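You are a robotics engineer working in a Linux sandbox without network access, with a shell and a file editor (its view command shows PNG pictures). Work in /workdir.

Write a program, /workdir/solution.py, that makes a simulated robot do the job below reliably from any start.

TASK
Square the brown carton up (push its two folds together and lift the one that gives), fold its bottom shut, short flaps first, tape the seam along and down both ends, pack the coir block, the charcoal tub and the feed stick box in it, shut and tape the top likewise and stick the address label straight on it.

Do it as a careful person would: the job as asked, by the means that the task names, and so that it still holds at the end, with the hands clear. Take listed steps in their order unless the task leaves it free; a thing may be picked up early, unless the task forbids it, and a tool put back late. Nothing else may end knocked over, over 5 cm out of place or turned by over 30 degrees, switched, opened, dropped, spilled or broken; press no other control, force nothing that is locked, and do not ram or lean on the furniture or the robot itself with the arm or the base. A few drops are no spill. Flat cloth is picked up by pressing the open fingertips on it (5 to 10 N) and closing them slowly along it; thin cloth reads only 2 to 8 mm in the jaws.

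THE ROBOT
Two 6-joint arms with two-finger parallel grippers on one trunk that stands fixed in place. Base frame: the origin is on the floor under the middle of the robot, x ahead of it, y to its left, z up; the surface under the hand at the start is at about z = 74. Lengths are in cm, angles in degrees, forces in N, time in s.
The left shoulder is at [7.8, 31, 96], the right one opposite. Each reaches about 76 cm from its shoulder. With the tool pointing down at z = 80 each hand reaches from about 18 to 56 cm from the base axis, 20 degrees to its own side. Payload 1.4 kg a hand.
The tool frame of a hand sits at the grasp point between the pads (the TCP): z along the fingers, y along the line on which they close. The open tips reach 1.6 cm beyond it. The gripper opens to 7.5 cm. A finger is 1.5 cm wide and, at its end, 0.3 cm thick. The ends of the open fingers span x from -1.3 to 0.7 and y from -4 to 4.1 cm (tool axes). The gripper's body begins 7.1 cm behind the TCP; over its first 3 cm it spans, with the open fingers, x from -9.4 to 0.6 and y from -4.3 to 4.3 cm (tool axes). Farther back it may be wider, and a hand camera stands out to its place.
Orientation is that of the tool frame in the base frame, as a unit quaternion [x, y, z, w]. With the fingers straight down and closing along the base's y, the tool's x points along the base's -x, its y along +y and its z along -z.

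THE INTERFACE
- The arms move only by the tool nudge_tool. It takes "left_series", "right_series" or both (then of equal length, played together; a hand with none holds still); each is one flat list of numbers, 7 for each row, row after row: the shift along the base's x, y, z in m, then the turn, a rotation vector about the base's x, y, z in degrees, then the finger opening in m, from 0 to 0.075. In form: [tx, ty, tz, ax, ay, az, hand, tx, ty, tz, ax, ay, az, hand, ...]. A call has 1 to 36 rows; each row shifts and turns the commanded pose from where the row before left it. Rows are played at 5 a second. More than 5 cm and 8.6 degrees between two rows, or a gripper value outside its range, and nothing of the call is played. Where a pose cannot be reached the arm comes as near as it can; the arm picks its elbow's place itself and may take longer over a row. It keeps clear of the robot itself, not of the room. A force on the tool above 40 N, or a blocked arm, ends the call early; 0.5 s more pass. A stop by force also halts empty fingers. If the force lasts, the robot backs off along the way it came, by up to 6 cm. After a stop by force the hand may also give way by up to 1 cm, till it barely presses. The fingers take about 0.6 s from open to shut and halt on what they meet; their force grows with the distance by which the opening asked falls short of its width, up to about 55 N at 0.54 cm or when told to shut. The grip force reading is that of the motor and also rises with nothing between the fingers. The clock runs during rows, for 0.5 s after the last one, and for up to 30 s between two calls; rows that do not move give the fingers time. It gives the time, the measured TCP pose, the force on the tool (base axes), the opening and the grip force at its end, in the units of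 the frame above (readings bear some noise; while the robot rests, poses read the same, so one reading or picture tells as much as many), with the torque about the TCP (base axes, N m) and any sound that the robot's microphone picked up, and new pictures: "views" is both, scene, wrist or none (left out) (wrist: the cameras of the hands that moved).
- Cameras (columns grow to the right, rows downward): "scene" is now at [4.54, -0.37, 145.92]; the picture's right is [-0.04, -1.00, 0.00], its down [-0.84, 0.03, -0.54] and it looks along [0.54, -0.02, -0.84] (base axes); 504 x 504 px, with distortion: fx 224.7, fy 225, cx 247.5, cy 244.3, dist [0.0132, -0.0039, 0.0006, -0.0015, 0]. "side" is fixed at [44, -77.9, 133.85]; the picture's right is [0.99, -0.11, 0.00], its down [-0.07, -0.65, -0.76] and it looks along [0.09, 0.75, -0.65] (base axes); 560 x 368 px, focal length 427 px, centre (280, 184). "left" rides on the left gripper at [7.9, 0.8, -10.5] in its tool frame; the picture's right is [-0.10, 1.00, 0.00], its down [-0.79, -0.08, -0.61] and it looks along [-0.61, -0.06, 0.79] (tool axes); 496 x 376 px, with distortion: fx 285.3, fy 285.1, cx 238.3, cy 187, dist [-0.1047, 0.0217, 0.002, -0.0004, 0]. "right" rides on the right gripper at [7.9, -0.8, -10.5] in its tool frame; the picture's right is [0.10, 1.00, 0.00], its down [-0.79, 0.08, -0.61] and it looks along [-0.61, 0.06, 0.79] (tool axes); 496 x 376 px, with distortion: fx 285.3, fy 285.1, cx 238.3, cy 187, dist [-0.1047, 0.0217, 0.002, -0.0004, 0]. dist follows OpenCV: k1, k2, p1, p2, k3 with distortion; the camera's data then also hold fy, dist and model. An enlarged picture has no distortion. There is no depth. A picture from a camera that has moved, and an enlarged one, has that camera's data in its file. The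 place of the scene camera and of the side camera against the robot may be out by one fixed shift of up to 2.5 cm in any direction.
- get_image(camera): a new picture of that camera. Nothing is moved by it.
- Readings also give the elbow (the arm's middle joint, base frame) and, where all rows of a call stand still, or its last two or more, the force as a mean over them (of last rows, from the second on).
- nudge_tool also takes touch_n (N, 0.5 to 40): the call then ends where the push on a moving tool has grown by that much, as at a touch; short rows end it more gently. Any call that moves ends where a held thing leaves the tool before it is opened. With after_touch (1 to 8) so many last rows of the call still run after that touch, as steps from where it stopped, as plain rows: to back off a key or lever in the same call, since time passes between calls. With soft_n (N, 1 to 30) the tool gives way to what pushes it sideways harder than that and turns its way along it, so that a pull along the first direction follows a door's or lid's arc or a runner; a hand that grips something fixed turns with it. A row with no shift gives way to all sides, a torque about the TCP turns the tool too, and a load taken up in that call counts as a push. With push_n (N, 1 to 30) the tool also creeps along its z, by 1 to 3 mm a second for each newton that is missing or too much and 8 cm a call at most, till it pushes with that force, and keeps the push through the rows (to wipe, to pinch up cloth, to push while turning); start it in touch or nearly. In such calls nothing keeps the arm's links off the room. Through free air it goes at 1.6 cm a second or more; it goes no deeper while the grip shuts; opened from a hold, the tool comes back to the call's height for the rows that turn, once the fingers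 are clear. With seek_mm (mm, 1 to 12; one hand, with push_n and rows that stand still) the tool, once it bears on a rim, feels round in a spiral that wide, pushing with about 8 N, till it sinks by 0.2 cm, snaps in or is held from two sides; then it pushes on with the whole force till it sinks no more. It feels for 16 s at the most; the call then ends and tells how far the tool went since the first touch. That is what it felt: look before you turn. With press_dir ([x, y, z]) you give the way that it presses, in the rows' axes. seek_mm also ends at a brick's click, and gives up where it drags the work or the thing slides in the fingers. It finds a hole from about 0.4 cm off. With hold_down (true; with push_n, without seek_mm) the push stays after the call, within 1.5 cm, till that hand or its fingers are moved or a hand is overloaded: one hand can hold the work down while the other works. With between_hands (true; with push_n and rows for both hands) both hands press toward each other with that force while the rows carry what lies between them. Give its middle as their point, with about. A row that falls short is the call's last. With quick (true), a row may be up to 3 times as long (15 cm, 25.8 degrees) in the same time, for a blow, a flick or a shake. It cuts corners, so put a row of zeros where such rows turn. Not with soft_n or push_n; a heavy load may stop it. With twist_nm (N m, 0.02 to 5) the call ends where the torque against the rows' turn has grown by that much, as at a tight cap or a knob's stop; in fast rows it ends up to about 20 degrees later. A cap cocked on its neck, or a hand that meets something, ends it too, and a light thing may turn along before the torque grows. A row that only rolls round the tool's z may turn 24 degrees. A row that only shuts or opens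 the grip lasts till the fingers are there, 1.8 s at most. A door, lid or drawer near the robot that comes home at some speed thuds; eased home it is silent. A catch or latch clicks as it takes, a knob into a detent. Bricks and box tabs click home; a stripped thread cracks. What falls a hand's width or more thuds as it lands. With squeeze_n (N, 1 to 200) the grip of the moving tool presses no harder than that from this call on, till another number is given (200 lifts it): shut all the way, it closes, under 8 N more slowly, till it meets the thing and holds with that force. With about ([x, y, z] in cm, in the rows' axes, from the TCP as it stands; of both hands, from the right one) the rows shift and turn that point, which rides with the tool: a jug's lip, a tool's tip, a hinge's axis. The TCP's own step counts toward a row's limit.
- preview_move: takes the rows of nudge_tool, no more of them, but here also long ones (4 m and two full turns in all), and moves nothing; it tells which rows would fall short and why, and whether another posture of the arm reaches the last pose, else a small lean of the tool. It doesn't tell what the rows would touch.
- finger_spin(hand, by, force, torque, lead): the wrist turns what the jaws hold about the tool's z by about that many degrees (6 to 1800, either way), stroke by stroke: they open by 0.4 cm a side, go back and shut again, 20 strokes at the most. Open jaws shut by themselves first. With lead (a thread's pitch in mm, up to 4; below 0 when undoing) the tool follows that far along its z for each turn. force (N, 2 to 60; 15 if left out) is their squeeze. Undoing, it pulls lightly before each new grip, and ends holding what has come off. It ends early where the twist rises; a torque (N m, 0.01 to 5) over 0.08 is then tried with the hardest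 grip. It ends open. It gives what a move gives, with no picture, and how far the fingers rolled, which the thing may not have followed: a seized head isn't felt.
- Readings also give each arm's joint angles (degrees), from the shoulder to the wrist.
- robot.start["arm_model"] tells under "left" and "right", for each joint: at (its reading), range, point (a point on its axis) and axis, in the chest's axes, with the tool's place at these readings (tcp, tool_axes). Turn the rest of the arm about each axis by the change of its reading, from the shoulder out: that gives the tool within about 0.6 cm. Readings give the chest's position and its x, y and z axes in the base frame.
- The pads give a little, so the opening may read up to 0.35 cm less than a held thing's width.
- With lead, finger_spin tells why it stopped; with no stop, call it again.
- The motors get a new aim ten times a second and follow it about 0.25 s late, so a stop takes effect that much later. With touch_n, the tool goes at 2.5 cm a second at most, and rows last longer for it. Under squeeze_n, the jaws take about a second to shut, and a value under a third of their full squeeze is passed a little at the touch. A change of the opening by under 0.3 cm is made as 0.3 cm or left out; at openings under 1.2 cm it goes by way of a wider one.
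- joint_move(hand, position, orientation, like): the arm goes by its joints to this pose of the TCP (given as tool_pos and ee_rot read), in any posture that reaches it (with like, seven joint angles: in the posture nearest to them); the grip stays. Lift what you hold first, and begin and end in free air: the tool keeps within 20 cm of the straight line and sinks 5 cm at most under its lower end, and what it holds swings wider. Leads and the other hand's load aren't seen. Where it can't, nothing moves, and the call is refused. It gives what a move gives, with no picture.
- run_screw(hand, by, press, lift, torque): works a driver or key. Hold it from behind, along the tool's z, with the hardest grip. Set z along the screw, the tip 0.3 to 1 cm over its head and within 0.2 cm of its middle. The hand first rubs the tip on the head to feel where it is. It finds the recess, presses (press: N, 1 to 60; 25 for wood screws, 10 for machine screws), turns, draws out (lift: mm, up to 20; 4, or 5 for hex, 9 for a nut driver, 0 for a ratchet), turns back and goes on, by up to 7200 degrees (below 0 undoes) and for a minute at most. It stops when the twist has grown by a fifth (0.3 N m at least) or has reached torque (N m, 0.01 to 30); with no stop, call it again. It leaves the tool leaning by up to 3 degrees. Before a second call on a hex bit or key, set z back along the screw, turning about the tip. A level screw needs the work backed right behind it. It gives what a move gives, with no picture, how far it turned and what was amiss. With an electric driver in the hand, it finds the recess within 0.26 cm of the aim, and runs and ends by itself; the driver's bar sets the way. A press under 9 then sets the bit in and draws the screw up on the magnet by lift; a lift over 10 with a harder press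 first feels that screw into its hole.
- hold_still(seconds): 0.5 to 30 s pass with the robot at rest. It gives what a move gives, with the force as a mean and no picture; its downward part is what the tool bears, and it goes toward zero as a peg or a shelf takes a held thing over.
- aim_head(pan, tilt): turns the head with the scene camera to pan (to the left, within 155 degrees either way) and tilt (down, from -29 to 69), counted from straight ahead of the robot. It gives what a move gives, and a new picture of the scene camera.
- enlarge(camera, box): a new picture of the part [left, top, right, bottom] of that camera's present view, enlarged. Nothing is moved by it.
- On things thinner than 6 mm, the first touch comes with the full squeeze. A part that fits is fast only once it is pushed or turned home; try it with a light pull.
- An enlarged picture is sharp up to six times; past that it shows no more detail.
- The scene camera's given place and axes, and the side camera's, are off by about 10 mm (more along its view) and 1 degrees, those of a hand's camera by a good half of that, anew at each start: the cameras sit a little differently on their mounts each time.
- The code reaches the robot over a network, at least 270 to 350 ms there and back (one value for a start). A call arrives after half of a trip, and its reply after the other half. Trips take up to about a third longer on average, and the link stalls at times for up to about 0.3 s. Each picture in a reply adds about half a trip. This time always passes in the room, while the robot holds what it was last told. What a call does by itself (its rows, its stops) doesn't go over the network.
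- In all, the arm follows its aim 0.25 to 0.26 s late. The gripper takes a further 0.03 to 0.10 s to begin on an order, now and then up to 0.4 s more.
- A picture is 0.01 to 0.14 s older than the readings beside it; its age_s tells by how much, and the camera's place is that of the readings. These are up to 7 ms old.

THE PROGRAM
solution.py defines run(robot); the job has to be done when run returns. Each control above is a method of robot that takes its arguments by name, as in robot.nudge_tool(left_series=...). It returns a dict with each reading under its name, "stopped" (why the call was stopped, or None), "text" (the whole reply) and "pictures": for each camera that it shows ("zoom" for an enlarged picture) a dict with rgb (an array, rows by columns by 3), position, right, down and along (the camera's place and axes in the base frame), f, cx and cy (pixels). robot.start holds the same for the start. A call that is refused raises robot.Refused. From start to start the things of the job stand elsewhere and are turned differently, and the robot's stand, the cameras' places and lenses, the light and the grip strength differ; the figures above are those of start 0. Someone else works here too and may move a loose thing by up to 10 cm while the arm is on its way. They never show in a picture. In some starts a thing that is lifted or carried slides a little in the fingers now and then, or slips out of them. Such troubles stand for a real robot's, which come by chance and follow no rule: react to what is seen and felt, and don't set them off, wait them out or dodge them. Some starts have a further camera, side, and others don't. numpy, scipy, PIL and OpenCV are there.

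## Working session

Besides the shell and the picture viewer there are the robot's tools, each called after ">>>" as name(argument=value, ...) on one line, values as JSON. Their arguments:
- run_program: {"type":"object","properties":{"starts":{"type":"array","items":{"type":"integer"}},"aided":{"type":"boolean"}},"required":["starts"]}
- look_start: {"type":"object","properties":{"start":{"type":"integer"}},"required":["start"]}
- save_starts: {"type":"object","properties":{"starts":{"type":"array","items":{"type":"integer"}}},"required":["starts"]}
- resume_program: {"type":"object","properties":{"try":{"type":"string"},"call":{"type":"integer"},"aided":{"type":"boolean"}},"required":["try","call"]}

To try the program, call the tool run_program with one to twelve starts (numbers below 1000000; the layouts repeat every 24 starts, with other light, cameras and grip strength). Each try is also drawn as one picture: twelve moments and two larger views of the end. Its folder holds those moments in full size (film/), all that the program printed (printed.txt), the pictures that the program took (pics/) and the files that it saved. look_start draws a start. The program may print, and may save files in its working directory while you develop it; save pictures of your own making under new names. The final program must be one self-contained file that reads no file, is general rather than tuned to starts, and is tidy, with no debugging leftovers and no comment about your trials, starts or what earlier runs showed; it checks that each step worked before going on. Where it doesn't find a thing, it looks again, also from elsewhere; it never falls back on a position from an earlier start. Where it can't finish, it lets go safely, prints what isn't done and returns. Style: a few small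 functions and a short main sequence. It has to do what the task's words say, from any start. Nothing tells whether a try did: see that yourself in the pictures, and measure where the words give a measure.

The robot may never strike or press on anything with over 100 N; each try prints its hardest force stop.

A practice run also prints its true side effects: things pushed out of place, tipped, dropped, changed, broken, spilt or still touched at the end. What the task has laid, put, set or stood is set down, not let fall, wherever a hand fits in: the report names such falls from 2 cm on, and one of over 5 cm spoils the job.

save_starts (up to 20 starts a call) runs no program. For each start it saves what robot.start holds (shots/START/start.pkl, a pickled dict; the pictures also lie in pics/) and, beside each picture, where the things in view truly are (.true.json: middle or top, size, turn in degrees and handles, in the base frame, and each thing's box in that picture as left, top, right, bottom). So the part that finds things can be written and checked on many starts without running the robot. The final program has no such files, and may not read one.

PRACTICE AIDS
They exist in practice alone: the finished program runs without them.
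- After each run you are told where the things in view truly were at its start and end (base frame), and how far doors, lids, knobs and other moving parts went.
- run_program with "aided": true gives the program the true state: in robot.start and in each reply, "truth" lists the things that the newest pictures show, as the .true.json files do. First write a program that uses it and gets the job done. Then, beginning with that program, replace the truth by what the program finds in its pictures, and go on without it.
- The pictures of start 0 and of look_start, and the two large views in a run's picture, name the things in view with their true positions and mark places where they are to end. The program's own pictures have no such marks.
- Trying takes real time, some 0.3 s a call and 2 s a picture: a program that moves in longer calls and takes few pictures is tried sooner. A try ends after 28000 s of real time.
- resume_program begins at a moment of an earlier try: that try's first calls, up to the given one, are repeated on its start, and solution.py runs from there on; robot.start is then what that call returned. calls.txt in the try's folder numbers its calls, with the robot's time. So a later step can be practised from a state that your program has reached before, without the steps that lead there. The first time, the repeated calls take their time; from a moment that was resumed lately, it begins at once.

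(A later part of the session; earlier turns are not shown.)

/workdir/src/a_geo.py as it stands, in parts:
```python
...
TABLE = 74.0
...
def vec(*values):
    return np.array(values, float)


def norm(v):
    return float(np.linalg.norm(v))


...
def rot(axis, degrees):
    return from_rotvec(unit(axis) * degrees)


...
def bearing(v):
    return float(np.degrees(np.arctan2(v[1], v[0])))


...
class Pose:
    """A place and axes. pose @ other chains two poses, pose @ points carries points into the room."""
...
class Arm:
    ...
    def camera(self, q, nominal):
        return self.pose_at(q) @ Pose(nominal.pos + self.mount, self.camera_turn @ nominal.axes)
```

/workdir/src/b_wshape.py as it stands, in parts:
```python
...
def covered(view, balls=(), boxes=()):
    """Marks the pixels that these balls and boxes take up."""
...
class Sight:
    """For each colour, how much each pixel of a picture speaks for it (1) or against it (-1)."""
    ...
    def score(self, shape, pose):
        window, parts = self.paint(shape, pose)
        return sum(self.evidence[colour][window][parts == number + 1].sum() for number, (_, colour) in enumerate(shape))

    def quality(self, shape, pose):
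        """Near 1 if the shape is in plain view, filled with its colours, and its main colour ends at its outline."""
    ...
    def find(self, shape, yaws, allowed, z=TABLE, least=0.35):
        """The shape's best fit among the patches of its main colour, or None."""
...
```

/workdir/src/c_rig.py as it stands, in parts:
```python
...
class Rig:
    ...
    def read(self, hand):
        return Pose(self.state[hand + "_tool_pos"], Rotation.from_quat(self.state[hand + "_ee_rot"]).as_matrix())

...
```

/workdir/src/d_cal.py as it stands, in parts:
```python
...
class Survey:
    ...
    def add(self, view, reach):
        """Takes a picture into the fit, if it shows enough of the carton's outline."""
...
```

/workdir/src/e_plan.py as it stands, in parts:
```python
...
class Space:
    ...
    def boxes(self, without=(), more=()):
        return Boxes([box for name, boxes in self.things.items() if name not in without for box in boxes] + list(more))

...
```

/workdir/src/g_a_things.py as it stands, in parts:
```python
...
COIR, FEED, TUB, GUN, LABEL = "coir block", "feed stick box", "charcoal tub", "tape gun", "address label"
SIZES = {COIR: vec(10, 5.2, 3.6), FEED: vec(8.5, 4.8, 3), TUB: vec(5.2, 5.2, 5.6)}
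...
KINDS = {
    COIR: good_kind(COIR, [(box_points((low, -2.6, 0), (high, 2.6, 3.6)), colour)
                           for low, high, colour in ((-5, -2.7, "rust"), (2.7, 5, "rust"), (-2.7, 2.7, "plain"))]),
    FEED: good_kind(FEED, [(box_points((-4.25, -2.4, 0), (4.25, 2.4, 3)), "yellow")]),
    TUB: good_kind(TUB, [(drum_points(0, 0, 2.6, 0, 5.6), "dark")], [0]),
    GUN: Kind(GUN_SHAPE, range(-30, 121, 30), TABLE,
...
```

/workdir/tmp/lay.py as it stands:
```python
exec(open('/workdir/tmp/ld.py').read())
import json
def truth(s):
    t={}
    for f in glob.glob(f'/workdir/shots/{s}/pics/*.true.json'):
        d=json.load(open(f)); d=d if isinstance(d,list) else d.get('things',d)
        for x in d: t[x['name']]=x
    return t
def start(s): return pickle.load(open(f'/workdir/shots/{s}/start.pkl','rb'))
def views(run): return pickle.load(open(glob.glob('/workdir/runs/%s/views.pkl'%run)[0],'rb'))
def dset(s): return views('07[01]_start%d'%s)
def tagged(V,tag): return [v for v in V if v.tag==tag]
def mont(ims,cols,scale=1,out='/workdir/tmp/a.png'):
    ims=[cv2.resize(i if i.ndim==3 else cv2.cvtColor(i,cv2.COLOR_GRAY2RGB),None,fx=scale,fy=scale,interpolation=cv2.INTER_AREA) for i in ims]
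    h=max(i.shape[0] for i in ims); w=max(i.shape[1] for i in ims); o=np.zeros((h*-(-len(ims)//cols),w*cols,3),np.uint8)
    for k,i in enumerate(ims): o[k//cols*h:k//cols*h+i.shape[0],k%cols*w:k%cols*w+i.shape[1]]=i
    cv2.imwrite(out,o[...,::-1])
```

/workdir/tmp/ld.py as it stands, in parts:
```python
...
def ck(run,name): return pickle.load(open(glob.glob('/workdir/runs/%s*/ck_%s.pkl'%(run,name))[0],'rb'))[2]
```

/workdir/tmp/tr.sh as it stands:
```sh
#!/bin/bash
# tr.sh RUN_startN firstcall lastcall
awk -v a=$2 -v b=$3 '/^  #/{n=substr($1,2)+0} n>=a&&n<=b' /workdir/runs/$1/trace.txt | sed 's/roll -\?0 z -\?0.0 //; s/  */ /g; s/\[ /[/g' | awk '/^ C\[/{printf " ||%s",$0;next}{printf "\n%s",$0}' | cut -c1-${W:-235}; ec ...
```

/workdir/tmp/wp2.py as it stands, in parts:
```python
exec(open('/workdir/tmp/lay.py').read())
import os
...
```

View /workdir/tmp/a.png

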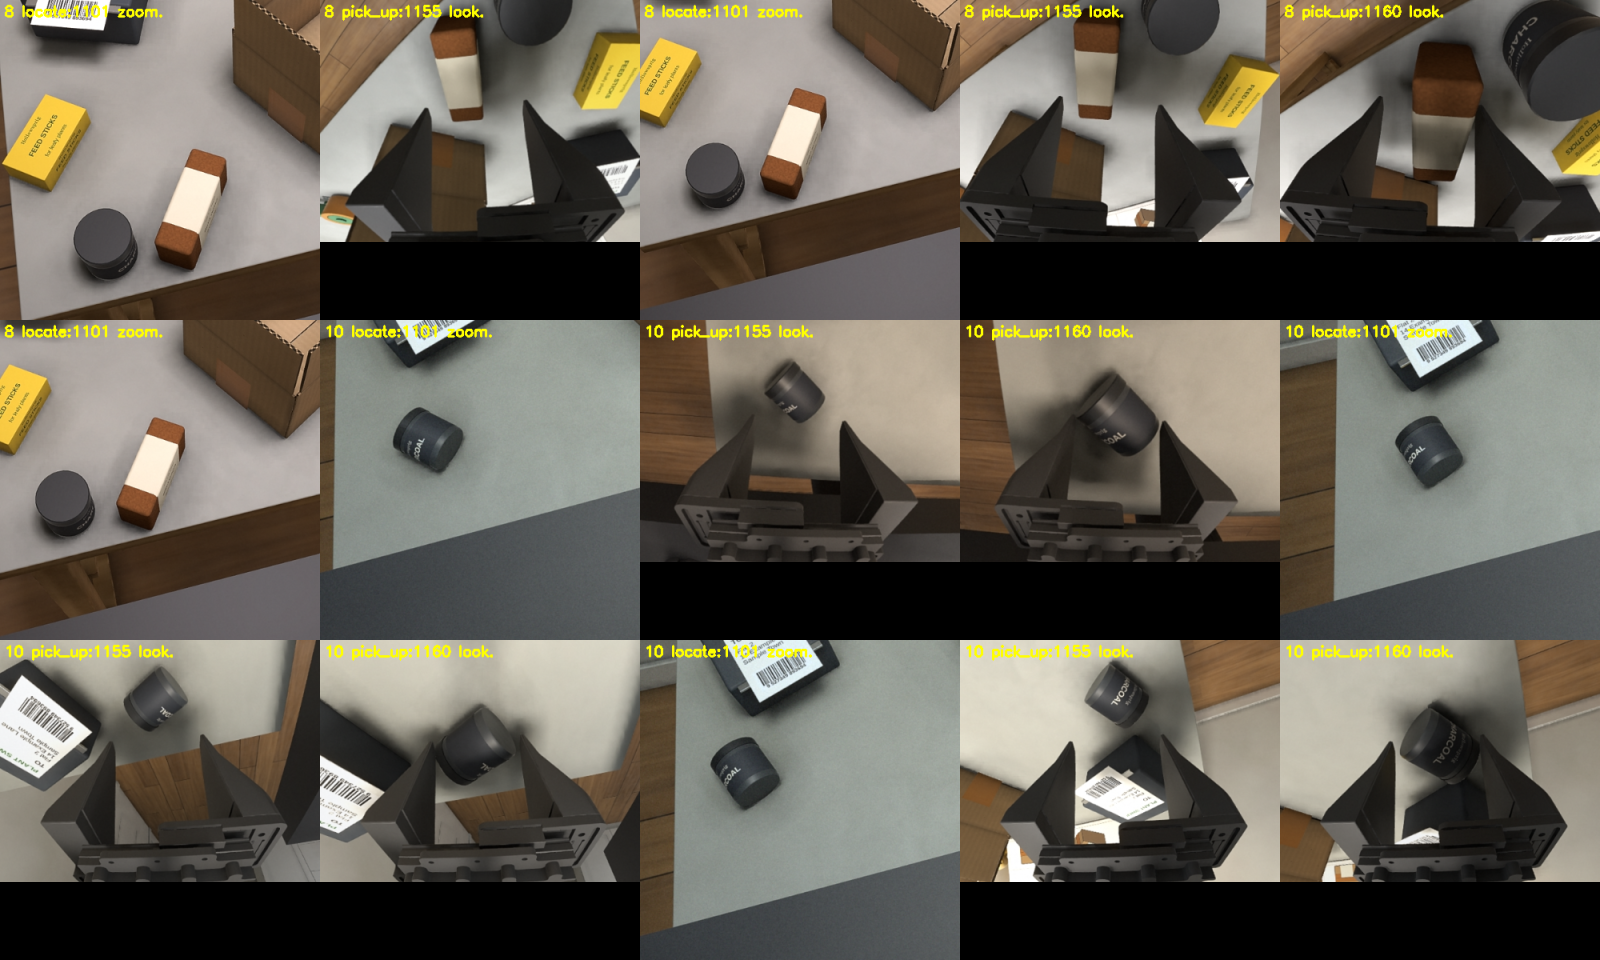

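```bash
cd /workdir; for d in runs/08[0-9]_start* runs/09[0-4]_start*; do cat $d/log.txt 2>/dev/null | grep -a "held thing left\|slipped" | grep -av "^Trouble: a move" | cut -c1-70 | sed "s|^|$(basename $d) |"; done; W=170 tmp/tr.sh 094_start131 330 338;  W=170 tmp/tr.sh 094_start137 494 499
```

```text
082_start0   !! #137 overbend:1748 set_. ['stopped in row 2 (left hand): the held
082_start0   !! #147 overbend:1748 set_. ['stopped in row 1 (right hand): the hel
082_start0   !! #359 pick_up:1139 move. ['stopped in row 5 (right hand): the held
082_start0   !! #420 pack:2190 trav. ['stopped in row 6 (right hand): the held th
082_start1   !! #135 overbend:1748 set_. ['stopped in row 1 (left hand): the held
082_start1   !! #145 overbend:1748 set_. ['stopped in row 1 (right hand): the hel
082_start1   !! #357 overbend:1748 set_. ['stopped in row 2 (left hand): the held
082_start2   !! #149 overbend:1748 set_. ['stopped in row 1 (left hand): the held
082_start2   !! #399 overbend:1748 set_. ['stopped in row 1 (left hand): the held
082_start3   !! #451 tape_seam:2012 trav. ['stopped in row 10 (right hand): the h
082_start4   !! #144 overbend:1748 set_. ['stopped in row 2 (right hand): the hel
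082_start4   !! #438 overbend:1748 set_. ['stopped in row 2 (left hand): the held
082_start5   !! #151 overbend:1748 set_. ['stopped in row 1 (left hand): the held
082_start5   !! #161 overbend:1748 set_. ['stopped in row 2 (right hand): the hel
082_start5   !! #404 overbend:1748 set_. ['stopped in row 2 (left hand): the held
082_start6   !! #185 overbend:1748 set_. ['stopped in row 2 (left hand): the held
082_start7   !! #149 overbend:1748 set_. ['stopped in row 2 (right hand): the hel
082_start7   !! #159 overbend:1748 set_. ['stopped in row 2 (right hand): the hel
082_start7   !! #409 overbend:1748 set_. ['stopped in row 2 (left hand): the held
084_start10   !! #161 overbend:1764 set_. ['stopped in row 2 (right hand): the hel
084_start10   !! #380 overbend:1764 set_. ['stopped in row 2 (left hand): the held
084_start11   !! #146 overbend:1764 set_. ['stopped in row 1 (left hand): the held
084_start11   !! #156 overbend:1764 set_. ['stopped in row 2 (right hand): the hel
084_start11   !! #395 overbend:1764 set_. ['stopped in row 2 (left hand): the held
084_start12   !! #147 overbend:1764 set_. ['stopped in row 2 (right hand): the hel
084_start13   !! #156 overbend:1764 set_. ['stopped in row 1 (right hand): the hel
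084_start14   !! #150 overbend:1764 set_. ['stopped in row 1 (left hand): the held
084_start14   !! #451 overbend:1764 set_. ['stopped in row 2 (left hand): the held
084_start15   !! #48 leave_gun:1832 trav. ['stopped in row 7 (right hand): the hel
084_start15   !! #164 overbend:1764 set_. ['stopped in row 2 (left hand): the held
084_start15   !! #174 overbend:1764 set_. ['stopped in row 1 (right hand): the hel
084_start15   !! #312 pick_up:1153 _mv2. ['stopped in row 5 (left hand): the held 
084_start15   !! #445 overbend:1764 set_. ['stopped in row 2 (left hand): the held
084_start17   !! #189 overbend:1764 set_. ['stopped in row 2 (left hand): the held
084_start17   !! #199 overbend:1764 set_. ['stopped in row 2 (right hand): the hel
084_start18   !! #153 overbend:1764 set_. ['stopped in row 1 (left hand): the held
084_start18   !! #163 overbend:1764 set_. ['stopped in row 2 (right hand): the hel
084_start18   !! #391 overbend:1764 set_. ['stopped in row 2 (left hand): the held
084_start18   !! #456 tape_seam:2039 trav. ['stopped in row 8 (right hand): the he
084_start6   !! #371 pick_up:1153 _mv2. ['stopped in row 5 (right hand): the held
084_start6   !! #387 pick_up:1153 _mv2. ['stopped in row 5 (right hand): the held
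084_start8   !! #146 overbend:1764 set_. ['stopped in row 1 (left hand): the held
084_start8   !! #156 overbend:1764 set_. ['stopped in row 1 (right hand): the hel
084_start9   !! #153 overbend:1764 set_. ['stopped in row 2 (left hand): the held
084_start9   !! #163 overbend:1764 set_. ['stopped in row 2 (right hand): the hel
084_start9   !! #396 overbend:1764 set_. ['stopped in row 1 (left hand): the held
086_start28   !! #193 overbend:1780 set_. ['stopped in row 2 (right hand): the hel
086_start28   !! #347 pick_up:1156 _mv2. ['stopped in row 5 (right hand): the held
086_start28   !! #455 overbend:1780 set_. ['stopped in row 1 (left hand): the held
086_start31   !! #163 overbend:1780 set_. ['stopped in row 2 (left hand): the held
086_start31   !! #173 overbend:1780 set_. ['stopped in row 1 (right hand): the hel
086_start31   !! #469 overbend:1780 set_. ['stopped in row 2 (left hand): the held
086_start46   !! #155 overbend:1780 set_. ['stopped in row 1 (left hand): the held
086_start46   !! #165 overbend:1780 set_. ['stopped in row 2 (right hand): the hel
088_start67   !! #58 leave_gun:1862 trav. ['stopped in row 1 (right hand): the hel
088_start67   !! #173 overbend:1793 set_. ['stopped in row 2 (left hand): the held
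088_start67   !! #183 overbend:1793 set_. ['stopped in row 2 (right hand): the hel
088_start67   !! #413 overbend:1793 set_. ['stopped in row 2 (left hand): the held
088_start68   !! #163 overbend:1793 set_. ['stopped in row 2 (left hand): the held
088_start68   !! #174 overbend:1793 set_. ['stopped in row 1 (right hand): the hel
088_start68   !! #461 overbend:1793 set_. ['stopped in row 2 (left hand): the held
088_start70   !! #155 overbend:1793 set_. ['stopped in row 1 (left hand): the held
088_start70   !! #165 overbend:1793 set_. ['stopped in row 2 (right hand): the hel
088_start70   !! #394 overbend:1793 set_. ['stopped in row 2 (left hand): the held
088_start71   !! #459 overbend:1793 set_. ['stopped in row 2 (left hand): the held
088_start72   !! #155 overbend:1793 set_. ['stopped in row 1 (right hand): the hel
088_start73   !! #407 overbend:1793 set_. ['stopped in row 1 (left hand): the held
088_start74   !! #158 overbend:1793 set_. ['stopped in row 1 (left hand): the held
088_start74   !! #168 overbend:1793 set_. ['stopped in row 2 (right hand): the hel
088_start74   !! #424 overbend:1793 set_. ['stopped in row 2 (left hand): the held
088_start75   !! #177 overbend:1793 set_. ['stopped in row 2 (right hand): the hel
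088_start75   !! #451 overbend:1793 set_. ['stopped in row 2 (left hand): the held
088_start76   !! #142 overbend:1793 set_. ['stopped in row 2 (left hand): the held
088_start76   !! #152 overbend:1793 set_. ['stopped in row 2 (right hand): the hel
088_start76   !! #391 overbend:1793 set_. ['stopped in row 3 (left hand): the held
088_start77   !! #158 overbend:1793 set_. ['stopped in row 2 (left hand): the held
088_start77   !! #168 overbend:1793 set_. ['stopped in row 1 (right hand): the hel
088_start77   !! #408 overbend:1793 set_. ['stopped in row 2 (left hand): the held
088_start78   !! #148 overbend:1793 set_. ['stopped in row 2 (left hand): the held
088_start78   !! #159 overbend:1793 set_. ['stopped in row 2 (right hand): the hel
088_start78   !! #415 overbend:1793 set_. ['stopped in row 2 (left hand): the held
091_start100   !! #142 overbend:1794 set_. ['stopped in row 2 (left hand): the held
091_start100   !! #152 overbend:1794 set_. ['stopped in row 1 (right hand): the hel
091_start100   !! #397 overbend:1794 set_. ['stopped in row 2 (left hand): the held
091_start101   !! #160 overbend:1794 set_. ['stopped in row 2 (left hand): the held
091_start101   !! #170 overbend:1794 set_. ['stopped in row 2 (right hand): the hel
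091_start101   !! #403 overbend:1794 set_. ['stopped in row 1 (left hand): the held
091_start91   !! #159 overbend:1794 set_. ['stopped in row 1 (left hand): the held
091_start91   !! #169 overbend:1794 set_. ['stopped in row 2 (right hand): the hel
091_start91   !! #396 overbend:1794 set_. ['stopped in row 1 (left hand): the held
091_start92   !! #163 overbend:1794 set_. ['stopped in row 2 (left hand): the held
091_start92   !! #174 overbend:1794 set_. ['stopped in row 1 (right hand): the hel
091_start92   !! #449 overbend:1794 set_. ['stopped in row 2 (left hand): the held
091_start93   !! #276 overbend:1794 set_. ['stopped in row 2 (right hand): the hel
091_start94   !! #154 overbend:1794 set_. ['stopped in row 2 (left hand): the held
091_start94   !! #164 overbend:1794 set_. ['stopped in row 1 (right hand): the hel
091_start94   !! #390 overbend:1794 set_. ['stopped in row 1 (left hand): the held
091_start95   !! #299 overbend:1794 set_. ['stopped in row 1 (right hand): the hel
091_start96   !! #144 overbend:1794 set_. ['stopped in row 2 (left hand): the held
091_start96   !! #154 overbend:1794 set_. ['stopped in row 2 (right hand): the hel
091_start96   !! #440 overbend:1794 set_. ['stopped in row 2 (left hand): the held
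091_start97   !! #161 overbend:1794 set_. ['stopped in row 2 (left hand): the held
091_start97   !! #188 overbend:1794 set_. ['stopped in row 1 (right hand): the hel
091_start97   !! #405 overbend:1794 set_. ['stopped in row 1 (left hand): the held
091_start98   !! #168 overbend:1794 set_. ['stopped in row 2 (right hand): the hel
091_start98   !! #440 overbend:1794 set_. ['stopped in row 2 (left hand): the held
091_start99   !! #146 overbend:1794 set_. ['stopped in row 1 (left hand): the held
091_start99   !! #156 overbend:1794 set_. ['stopped in row 2 (right hand): the hel
091_start99   !! #411 overbend:1794 set_. ['stopped in row 1 (left hand): the held
092_start103   !! #166 overbend:1798 set_. ['stopped in row 2 (right hand): the hel
092_start103   !! #413 overbend:1798 set_. ['stopped in row 2 (left hand): the held
092_start103   !! #485 pick_up:1160 _mv2. ['stopped in row 5 (right hand): the held
092_start104   !! #162 overbend:1798 set_. ['stopped in row 1 (left hand): the held
092_start104   !! #189 overbend:1798 set_. ['stopped in row 2 (right hand): the hel
092_start104   !! #441 overbend:1798 set_. ['stopped in row 2 (left hand): the held
092_start105   !! #432 overbend:1798 set_. ['stopped in row 2 (left hand): the held
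092_start106   !! #158 overbend:1798 set_. ['stopped in row 2 (left hand): the held
092_start106   !! #168 overbend:1798 set_. ['stopped in row 1 (right hand): the hel
092_start107   !! #160 overbend:1798 set_. ['stopped in row 2 (left hand): the held
092_start107   !! #202 overbend:1798 set_. ['stopped in row 2 (right hand): the hel
092_start107   !! #940 overbend:1798 set_. ['stopped in row 2 (left hand): the held
092_start108   !! #155 overbend:1798 set_. ['stopped in row 1 (right hand): the hel
092_start108   !! #411 overbend:1798 set_. ['stopped in row 2 (left hand): the held
092_start109   !! #160 overbend:1798 set_. ['stopped in row 1 (left hand): the held
092_start109   !! #170 overbend:1798 set_. ['stopped in row 2 (right hand): the hel
092_start109   !! #406 overbend:1798 set_. ['stopped in row 2 (left hand): the held
092_start110   !! #176 overbend:1798 set_. ['stopped in row 2 (right hand): the hel
092_start111   !! #170 overbend:1798 set_. ['stopped in row 2 (right hand): the hel
092_start111   !! #436 overbend:1798 set_. ['stopped in row 2 (left hand): the held
092_start112   !! #174 overbend:1798 set_. ['stopped in row 2 (right hand): the hel
092_start113   !! #161 overbend:1798 set_. ['stopped in row 2 (left hand): the held
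092_start113   !! #171 overbend:1798 set_. ['stopped in row 1 (right hand): the hel
092_start114   !! #162 overbend:1798 set_. ['stopped in row 2 (left hand): the held
092_start114   !! #172 overbend:1798 set_. ['stopped in row 1 (right hand): the hel
092_start114   !! #398 overbend:1798 set_. ['stopped in row 2 (left hand): the held
093_start115   !! #157 overbend:1799 set_. ['stopped in row 2 (left hand): the held
093_start115   !! #167 overbend:1799 set_. ['stopped in row 2 (right hand): the hel
093_start115   !! #433 overbend:1799 set_. ['stopped in row 2 (left hand): the held
093_start116   !! #163 overbend:1799 set_. ['stopped in row 1 (left hand): the held
093_start116   !! #174 overbend:1799 set_. ['stopped in row 2 (right hand): the hel
093_start116   !! #498 overbend:1799 set_. ['stopped in row 1 (left hand): the held
093_start118   !! #166 overbend:1799 set_. ['stopped in row 2 (right hand): the hel
093_start118   !! #453 overbend:1799 set_. ['stopped in row 2 (left hand): the held
093_start119   !! #188 overbend:1799 set_. ['stopped in row 2 (right hand): the hel
093_start120   !! #144 overbend:1799 set_. ['stopped in row 2 (left hand): the held
093_start120   !! #154 overbend:1799 set_. ['stopped in row 2 (right hand): the hel
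093_start120   !! #430 overbend:1799 set_. ['stopped in row 1 (left hand): the held
093_start121   !! #168 overbend:1799 set_. ['stopped in row 3 (right hand): the hel
093_start122   !! #57 leave_gun:1869 trav. ['stopped in row 9 (right hand): the hel
093_start122   !! #180 overbend:1799 set_. ['stopped in row 1 (left hand): the held
093_start122   !! #191 overbend:1799 set_. ['stopped in row 1 (right hand): the hel
093_start122   !! #474 overbend:1799 set_. ['stopped in row 1 (left hand): the held
093_start122   !! #553 tape_seam:2097 trav. ['stopped in row 5 (right hand): the he
093_start123   !! #90 withdraw:878 _mv2. ['stopped in row 4 (right hand): the held 
093_start123   !! #160 overbend:1799 set_. ['stopped in row 2 (left hand): the held
093_start123   !! #170 overbend:1799 set_. ['stopped in row 2 (right hand): the hel
093_start123   !! #466 overbend:1799 set_. ['stopped in row 2 (left hand): the held
093_start124   !! #144 overbend:1799 set_. ['stopped in row 1 (left hand): the held
093_start124   !! #154 overbend:1799 set_. ['stopped in row 1 (right hand): the hel
093_start124   !! #420 overbend:1799 set_. ['stopped in row 1 (left hand): the held
093_start125   !! #161 overbend:1799 set_. ['stopped in row 1 (left hand): the held
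093_start125   !! #171 overbend:1799 set_. ['stopped in row 2 (right hand): the hel
093_start125   !! #433 overbend:1799 set_. ['stopped in row 1 (left hand): the held
093_start126   !! #161 overbend:1799 set_. ['stopped in row 2 (right hand): the hel
094_start127   !! #167 overbend:1812 set_. ['stopped in row 2 (right hand): the hel
094_start127   !! #316 pick_up:1164 _mv2. ['stopped in row 4 (right hand): the held
094_start128   !! #166 overbend:1812 set_. ['stopped in row 2 (right hand): the hel
094_start128   !! #417 overbend:1812 set_. ['stopped in row 1 (left hand): the held
094_start130   !! #167 overbend:1812 set_. ['stopped in row 2 (right hand): the hel
094_start130   !! #424 overbend:1812 set_. ['stopped in row 3 (left hand): the held
094_start131   !! #158 overbend:1812 set_. ['stopped in row 2 (left hand): the held
094_start131   !! #168 overbend:1812 set_. ['stopped in row 2 (right hand): the hel
094_start131   !! #336 pack:2315 trav. ['stopped in row 5 (right hand): the held th
094_start132   !! #156 overbend:1812 set_. ['stopped in row 1 (right hand): the hel
094_start132   !! #436 overbend:1812 set_. ['stopped in row 2 (left hand): the held
094_start133   !! #158 overbend:1812 set_. ['stopped in row 1 (left hand): the held
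094_start133   !! #168 overbend:1812 set_. ['stopped in row 2 (right hand): the hel
094_start133   !! #441 overbend:1812 set_. ['stopped in row 1 (left hand): the held
094_start134   !! #161 overbend:1812 set_. ['stopped in row 2 (left hand): the held
094_start134   !! #172 overbend:1812 set_. ['stopped in row 2 (right hand): the hel
094_start134   !! #492 overbend:1812 set_. ['stopped in row 3 (left hand): the held
094_start136   !! #203 overbend:1812 set_. ['stopped in row 2 (left hand): the held
094_start136   !! #214 overbend:1812 set_. ['stopped in row 2 (right hand): the hel
094_start136   !! #653 tape_seam:2114 trav. ['stopped in row 9 (right hand): the he
094_start137   !! #59 leave_gun:1883 trav. ['stopped in row 10 (right hand): the he
094_start137   !! #194 overbend:1812 set_. ['stopped in row 1 (left hand): the held
094_start137   !! #204 overbend:1812 set_. ['stopped in row 1 (right hand): the hel
094_start137   !! #371 pick_up:1164 _mv2. ['stopped in row 5 (left hand): the held 
094_start137   !! #394 pick_up:1164 _mv2. ['stopped in row 3 (left hand): the held 
094_start137   !! #497 pick_up:1164 _mv2. ['stopped in row 5 (right hand): the held
094_start137 Trouble: the charcoal tub slipped.
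094_start137   !! #595 pick_up:1161 set_. ['stopped in row 1 (right hand): the held
094_start138   !! #174 overbend:1812 set_. ['stopped in row 1 (right hand): the hel
094_start138   !! #391 pick_up:1164 _mv2. ['stopped in row 5 (right hand): the held
094_start138   !! #455 overbend:1812 set_. ['stopped in row 2 (left hand): the held
094_start141   !! #237 overbend:1812 set_. ['stopped in row 2 (right hand): the hel
094_start141   !! #587 overbend:1812 set_. ['stopped in row 2 (left hand): the held
094_start143   !! #519 overbend:1812 set_. ['stopped in row 2 (left hand): the held
094_start143   !! #583 tape_seam:2114 trav. ['stopped in row 7 (right hand): the he

 #330 t1117 pick_up:1154 trav. R tip[36.8 3.3 83. ] lag[-0.1 0.3 0.2] F[-3. -2. 1.] w7.18 || C[43.3 -25. 29.7 270. ] ang 87 bb=90 fb=90 lb=90
 confirm:1147 coir b P(39.4,0.2,74.0;140) err [0.1 0. ] -1
 #332 t1123 pick_up:1157 feel. R tip[36.9 2.5 76. ] lag[-0.1 0.2 0.1] F[-0. -1. 1.] w7.18 || C[43.3 -25. 29.7 270. ] ang 87 bb=90 fb=90 lb=90
 confirm:1147 coir b P(39.6,0.1,74.0;140) err [0.3 -0.1] -1
 #334 t1127 pick_up:1161 set_. R tip[36.9 2.5 75.9] lag[-0.1 0.2 0.1] F[-0. -0. 1.] w5.16 || C[43.3 -25. 29.7 270. ] ang 87 bb=90 fb=90 lb=90
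 #335 t1129 pick_up:1164 _mv2. R tip[36.8 2.4 80.6] lag[-0.2 0.2 -0.2] F[1. -0. -2.] w5.16 || C[43.3 -25. 29.7 270. ] ang 87 bb=90 fb=90 lb=90 | coir in hand [-0.2 -0. 1.
 > pack the coir block 0 room 2.4 0s
 #336 t1132 pack:2315 trav. R tip[36. 1.1 90.6] lag[0. 0. 0.] F[-2. 0. -0.] w2.78 || C[43.3 -25. 29.7 270. ] ang 87 bb=90 fb=90 lb=90 | coir in hand [3.6 8.2 -11.7]
 !! #336 pack:2315 trav. ['stopped in row 5 (right hand): the held thing left the tool; the commanded pose is now the measured one']
Trouble: a move was stopped in row 5 (right hand): the held thing left the tool.
 #337 t1133 back_off:2438 let_. L tip[23.8 41.5 97.8] lag[0. 0. 0.] F[-0. -0. 0.] w1.51 || C[43.3 -25. 29.7 270. ] ang 87 bb=90 fb=90 lb=90 | coir in hand [3.6 8.2 -11.7]
 #338 t1134 withdraw:880 _mv2. L tip[23.8 41.4 100.7] lag[-0.1 -0. -0.2] F[-0. -0. -1.] w1.51 || C[43.3 -25. 29.7 270. ] ang 87 bb=90 fb=90 lb=90 | coir in hand [3.6 8.2 


 #494 t1524 pick_up:1157 feel. R tip[25.8 12.9 78. ] lag[0.2 0. 0.3] F[-2. -1. 2.] w7.22 || C[43.2 -20.3 26.9 270. ] ang 88 bb=90 fb=90 lb=90
 confirm:1147 charco P(26.1,12.5,74.0;17) err [0.4 0.2] -0
 #496 t1528 pick_up:1161 set_. R tip[25.7 12.8 77.9] lag[0.1 -0. 0.1] F[1. 1. -0.] w5.11 || C[43.2 -20.3 26.9 270. ] ang 88 bb=90 fb=90 lb=90
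 #497 t1529 pick_up:1164 _mv2. R tip[25.7 12.8 82.8] lag[0. 0. 0.] F[0. -1. -3.] w4.37 || C[43.2 -20.3 26.9 270. ] ang 88 bb=90 fb=90 lb=90 | char in hand [0.6 -5.9 -2.2]
 !! #497 pick_up:1164 _mv2. ['stopped in row 5 (right hand): the held thing left the tool; the commanded pose is now the measured one']
Trouble: a move was stopped in row 5 (right hand): the held thing left the tool.
 #498 t1530 withdraw:880 _mv2. L tip[24.1 40.8 98.9] lag[-0. -0.1 -0.1] F[-2. -1. -1.] w7.22 || C[43.2 -20.3 26.9 270. ] ang 88 bb=90 fb=90 lb=90 | char in hand [0.5 -5.7
 #499 t1531 withdraw:880 _mv2. L tip[24.1 40.8 98.9] lag[0. 0. -0.] F[-2. -1. -1.] w7.22 || C[43.2 -20.3 26.9 270. ] ang 88 bb=90 fb=90 lb=90 | char in hand [0.6 -5.7 -2.
```

```bash
cd /workdir; grep -n "class Sight" -A75 src/*.py | cut -d- -f3- | cut -c1-135; cat src/g_job.py; grep -n "SIZES\|KINDS" src/*.py | grep -v "l_pack\|g_a_th" | cut -c1-150
```

```text
src/b_wshape.py:53:class Sight:
    """For each colour, how much each pixel of a picture speaks for it (1) or against it (-1)."""

    def __init__(self, view, hidden):
        self.view, self.seen = view, ~hidden
        tint = tints(cv2.GaussianBlur(view.rgb, (0, 0), 0.8)) - view.grey
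        tint[..., 2] = tint[..., 2].clip(-0.85, 0.1)
        apart = {name: np.min([np.linalg.norm((tint - shade) * (1, 0.7, 0.3), axis=2) for shade in shades], 0)
                 for name, shades in COLOURS.items()}
        self.evidence = {name: (np.min([apart[o] for o in apart if o != name], 0) - own).clip(-0.08, 0.08) / 0.08 * self.seen
                         for name, own in apart.items()}

    def paint(self, shape, pose):
        """The part of the picture that the shape takes up, and which of its parts lies at each pixel."""
        hulls = [outline(self.view, pose @ points) for points, _ in shape]
        corners = np.vstack(hulls)[:, 0]
        size = self.view.size.astype(int)
        low = np.clip(corners.min(0) - np.ptp(corners, axis=0) // 8, 0, size - 1)
        high = np.clip(corners.max(0) + np.ptp(corners, axis=0) // 8 + 1, low + 1, size)
        parts = np.zeros((high - low)[::-1], np.uint8)
        for number in np.argsort([-norm(pose @ points.mean(0) - self.view.camera.pos) for points, _ in shape]):
            cv2.fillConvexPoly(parts, hulls[number] - low.astype(np.int32), int(number) + 1)
        return np.s_[low[1]:high[1], low[0]:high[0]], parts

    def score(self, shape, pose):
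        window, parts = self.paint(shape, pose)
        return sum(self.evidence[colour][window][parts == number + 1].sum() for number, (_, colour) in enumerate(shape))

    def quality(self, shape, pose):
        """Near 1 if the shape is in plain view, filled with its colours, and its main colour ends at its outline."""
        window, parts = self.paint(shape, pose)
        shown = self.view.shows(self.view.pixels(pose @ np.vstack([points for points, _ in shape]))).mean()
        seen, area = self.seen[window], 1 + np.count_nonzero(parts) / max(shown, 0.1)
        rim = (cv2.dilate(parts, np.ones((1 + 2 * int(area ** 0.5 / 10),) * 2)) > 0) & (parts == 0) & seen
        spill = self.evidence[shape[0][1]][window][rim].clip(0).sum() / max(1, rim.sum())
        return 2 * self.score(shape, pose) / (np.count_nonzero(parts * seen) + area) - spill

    def refine(self, shape, place, step=1.0):
        """Climbs from (x, y, yaw, z) to where the shape fits best."""
        place, size = np.array(place, float), np.ptp(np.vstack([points for points, _ in shape]), axis=0).max()
        best = self.score(shape, level(*place))
        while step > 0.03:
            trials = [place + step * vec(x, y, 150 * turn / size, 0) for x, y, turn in (*np.eye(3), *-np.eye(3))]
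            scores = [self.score(shape, level(*trial)) for trial in trials]
            if max(scores) > best:
                place, best = trials[np.argmax(scores)], max(scores)
            else:
                step /= 2
        return level(*place)

    def find(self, shape, yaws, allowed, z=TABLE, least=0.35):
        """The shape's best fit among the patches of its main colour, or None."""
        main = np.vstack([points for points, colour in shape if colour == shape[0][1]])
        middle, size = (main.min(0) + main.max(0)) / 2, np.ptp(main, axis=0).max()
        pixels = np.argwhere(self.evidence[shape[0][1]][::3, ::3] > 0.3)[:, ::-1] * 3.0
        if not len(pixels):
            return None
        points = self.view.on_plane(pixels, Z * (z + middle[2]))[self.view.rays(pixels)[:, 2] < -0.15, :2]
        cells, counts = np.unique(np.round(points / (size / 4)), axis=0, return_counts=True)
        cells = np.unique(np.vstack([cells[counts > 3] + step for step in product((-1, 0, 1), repeat=2)]), axis=0)
        spots = [vec(*cell * size / 4, z) for cell in cells]
        places = [vec(*(spot - rot(Z, yaw) @ middle)[:2], yaw, z) for spot in spots if allowed(spot) for yaw in yaws]
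        places.sort(key=lambda place: -self.quality(shape, level(*place)))
        poses = []
        while places and len(poses) < 8:
            poses.append(self.refine(shape, places[0], size / 10))
            places = [place for place in places[1:] if norm(place[:2] - poses[-1].pos[:2]) > size / 2
                      or abs(wrap(place[2] - bearing(poses[-1].axes[:, 0]))) > 40 and len(poses) < 2]
        poses = [pose for pose in poses if allowed(pose @ middle) and self.quality(shape, pose) > least
                 and (len(yaws) == 1 or abs(wrap(bearing(pose.axes[:, 0]) - np.array(yaws))).min() < 30)]
        return max(poses, key=lambda pose: self.quality(shape, pose), default=None)


# ---------------------------------------------------------------- the job's state

PARK = {"left": Pose((24, 42, 99), DOWN), "right": Pose((20, -57, 100), rot(Z, -45) @ DOWN)}


def other_hand(hand):
    return "left" if hand == "right" else "right"


def touching(point, axes, normal, width=SHUT):
    """The pose with these axes whose fingertips just touch the plane through a point."""
    pose = placed(point, axes, TIP)
    balls = carried(pose, hand_balls(width)[:2 * len(FINGER)])
    return pose - normal * ((balls[:, :3] - point) @ normal - balls[:, 3]).min()


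def tips_first(turns, normal=Z):
    """Those tool axes with which the fingertips touch a plane first, not the fingers' sloping backs."""
    return [axes for axes in turns if (touching(0 * Z, axes, normal) @ TIP) @ normal < 0.5]


def drawn_back(pose, distance):
    return pose @ Pose(-Z * distance)


class Job:
    """The robot and what it knows of the things."""

    def __init__(self, robot):
        self.rig = Rig(robot)
        self.space = Space(self.rig)
        self.places, self.held, self.turned, self.edge = {}, {}, set(), 19.0
        self.carton, self.seen, self.taped, self.strips_heard = None, None, set(), {BOTTOM: 0, TOP: 0}

    def expect(self, carton):
        self.carton = carton
        self.space.things["carton"] = carton.boxes()

    def put(self, name, pose):
        self.places[name] = pose
        self.space.things[name] = [(pose @ box, half) for box, half in KINDS[name].boxes]

    def hold(self, hand, name, grip, balls):
        """Notes that a hand has taken a thing; grip is the tool's pose in the thing's frame."""
        self.space.things.pop(name, None)
        self.held[hand] = name, grip
        self.space.loads[hand] = carried(grip.inverse(), balls)

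    def release(self, hand):
        self.held.pop(hand, None)
        self.space.loads[hand] = np.zeros((0, 4))

    def around(self, carton, without=(), more=()):
        """The obstacles, with the carton as given."""
        return self.space.boxes(["carton"], carton.boxes(without) + list(more))

    def park(self, *hands):
        for hand in hands or SIDE:
            if self.rig.read(hand).gap(PARK[hand])[0] > 4:
                self.space.travel(hand, self.rig.arms[hand].true(PARK[hand]), slack=0.7)

    def pinch(self, hand):
        if not 0.12 < self.rig.set_grip(hand, SHUT) < 0.6:
            raise Failed("the %s hand did not get hold of the flap" % hand)

    def press(self, hand, pose, force, at=TIP):
        return self.rig.arms[hand].pressing(pose, force, at)

    def hidden(self, view, point, carton=True):
        """Marks where the arms or the carton may stand between the camera and a point."""
        nearer = lambda at: norm(at - view.camera.pos) < norm(point - view.camera.pos) + 1
        balls = np.vstack([self.space.balls(hand, self.rig.pose(hand), load=False) for hand in SIDE])
        boxes = self.space.things.get("carton", []) if carton else []
        return covered(view, [ball for ball in balls if nearer(ball[:3])], [box for box in boxes if nearer(box[0].pos)])
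src/dev1.py:10:    x=t[TN[n]]; return level(*x['centre'][:2],x['yaw']+90*(n==LABEL),KINDS[n].z)
src/g_job.py:43:        self.space.things[name] = [(pose @ box, half) for box, half in KINDS[name].boxes]
src/g_look.py:37:    kind, middle = KINDS[name], job.places[name].pos if middle is None else middle
src/g_look.py:81:    pose = look_again(job, view, KINDS[name], before)
src/g_look.py:136:    for name in KINDS:
src/g_look.py:138:        pose = spot(job, view, KINDS[name], middle, 30)
src/i_turn.py:35:    goods = Boxes([box for name in SIZES for box in job.space.things[name]])
src/k_tape.py:22:    yield Boxes(KINDS[GUN].boxes[:4]).gaps(carried(grip, hand_balls(5))).min() - 1
src/y_main.py:10:        if name in KINDS and rig.set_grip(hand, SHUT, rest=3) < 1:
src/y_main.py:26:    for hand in [hand for hand, (name, _) in job.held.items() if name in SIZES]:
```

```bash
cd /workdir; sed -n 1,52p src/b_wshape.py | grep -n "def box_points" -A14; cat > tmp/fall.py <<'E'
exec(open('/workdir/tmp/lay.py').read())
import os
def fallen(name):
    s=SIZES[name]
    turn=Pose(vec(0,s[2]/2,s[1]/2),rot(X,90)) if name!=TUB else Pose(vec(-s[2]/2,0,s[1]/2),rot(Y,90))
    return [(turn@p,c) for p,c in KINDS[name].shape]
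out=[]
for d in sorted(glob.glob('/workdir/runs/09[1-4]_start*')):
    run=os.path.basename(d)
    V=views(run); job=ck(run,1)
    seenpos=set()
    for v in V:
        if v.source!='scene' or 'locate' not in v.tag or v.tag.split()[0] not in('8','9','10'): continue
        name={'8':COIR,'9':FEED,'10':TUB}[v.tag.split()[0]]
        if name not in v.truth: continue
        t=v.truth[name]; key=(name,tuple(t['centre']))
        if key in seenpos: continue
        seenpos.add(key)
        c=np.array(t['centre'])
        hid=covered(v,[],[b for b in (v.prior.boxes() if v.prior else []) if norm(b[0].pos-v.camera.pos)<norm(c-v.camera.pos)+1])
        S=Sight(v,hid); allowed=lambda at:norm((at-c)[:2])<6
        r=[]
        for shape,yaws in((KINDS[name].shape,KINDS[name].yaws),(fallen(name),range(0,180,30))):
            p=S.find(shape,yaws,allowed,TABLE,0.2)
            r.append((S.quality(shape,p),S.score(shape,p),p.pos[:2]-c[:2],bearing(p.axes[:,0])) if p else (0,1,np.zeros(2),0))
        out.append((name,t['tilt']>45,r[0][0],r[1][0],r[1][1]/r[0][1],run,c))
        if t['tilt']>45: print(run,name,'up q%.2f fallen q%.2f ratio %.3f'%out[-1][2:5],'err',r[1][2].round(1),'yaw',round(r[1][3]),t['yaw'])
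for name in SIZES:
    a=np.array([(o[3]-o[2],o[4]) for o in out if o[0]==name and not o[1]])
    print(name,len(a),'upright: dq pct',np.percentile(a[:,0],[0,10,50,90,97,100]).round(2),'ratio',np.percentile(a[:,1],[0,10,50,90,97,100]).round(3))
E
timeout 560 python tmp/fall.py
```

```text
25:def box_points(low, high):
26-    return np.array(list(product(*zip(low, high))), float)
27-
28-
29-def drum_points(x, y, radius, low, high):
30-    return np.array([vec(x, y, z) + radius * heading(a) for a in range(0, 360, 20) for z in (low, high)])
31-
32-
33-def outline(view, points):
34-    return cv2.convexHull(np.round(view.pixels(points)).astype(np.int32))
35-
36-
37-def covered(view, balls=(), boxes=()):
38-    """Marks the pixels that these balls and boxes take up."""
39-    mask = np.zeros(view.rgb.shape[:2], np.uint8)
094_start131 coir block up q0.59 fallen q0.83 ratio 1.067 err [-0.3  0.9] yaw 146 148.0
094_start131 coir block up q0.59 fallen q0.83 ratio 1.062 err [-0.3  0.9] yaw 144 146.0
094_start131 coir block up q0.59 fallen q0.82 ratio 1.075 err [-0.4  0.9] yaw 142 142.0
094_start131 coir block up q0.58 fallen q0.81 ratio 1.061 err [-0.5  0.8] yaw 141 141.0
094_start131 coir block up q0.56 fallen q0.80 ratio 1.077 err [-0.3  0.8] yaw 138 139.0
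094_start131 coir block up q0.57 fallen q0.68 ratio 0.987 err [-0.7  0.5] yaw 133 139.0
094_start131 coir block up q0.56 fallen q0.82 ratio 1.095 err [-0.3  0.8] yaw 135 137.0
094_start137 charcoal tub up q0.65 fallen q0.81 ratio 1.087 err [-0.2 -0.2] yaw 46 -43.0
094_start137 charcoal tub up q0.66 fallen q0.85 ratio 1.114 err [-0.1 -0.2] yaw 24 -66.0
094_start137 charcoal tub up q0.67 fallen q0.85 ratio 1.111 err [-0.2 -0.3] yaw 25 -65.0
094_start137 charcoal tub up q0.66 fallen q0.78 ratio 1.077 err [-0.1 -0.2] yaw 31 -59.0
094_start137 charcoal tub up q0.66 fallen q0.82 ratio 1.077 err [-0.2 -0.2] yaw 48 -41.0
094_start137 charcoal tub up q0.39 fallen q0.74 ratio 1.300 err [-0.4 -0.3] yaw 135 -140.0
094_start137 charcoal tub up q0.38 fallen q0.83 ratio 1.330 err [-0.3 -0.2] yaw 151 -128.0
094_start137 charcoal tub up q0.36 fallen q0.81 ratio 1.326 err [-0.3 -0.2] yaw 144 -132.0
094_start137 charcoal tub up q0.39 fallen q0.78 ratio 1.303 err [-0.4 -0.2] yaw 137 -140.0
coir block 81 upright: dq pct [-0.5  -0.3  -0.19  0.03  0.04  0.06] ratio [0.44 0.71 0.78 0.96 0.98 1.01]
feed stick box 99 upright: dq pct [-0.48 -0.32 -0.16  0.02  0.05  0.06] ratio [0.7  0.81 0.9  1.   1.02 1.03]
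charcoal tub 63 upright: dq pct [-0.2  -0.13 -0.08 -0.01  0.01  0.03] ratio [0.86 0.92 0.95 0.99 1.02 1.02]
```

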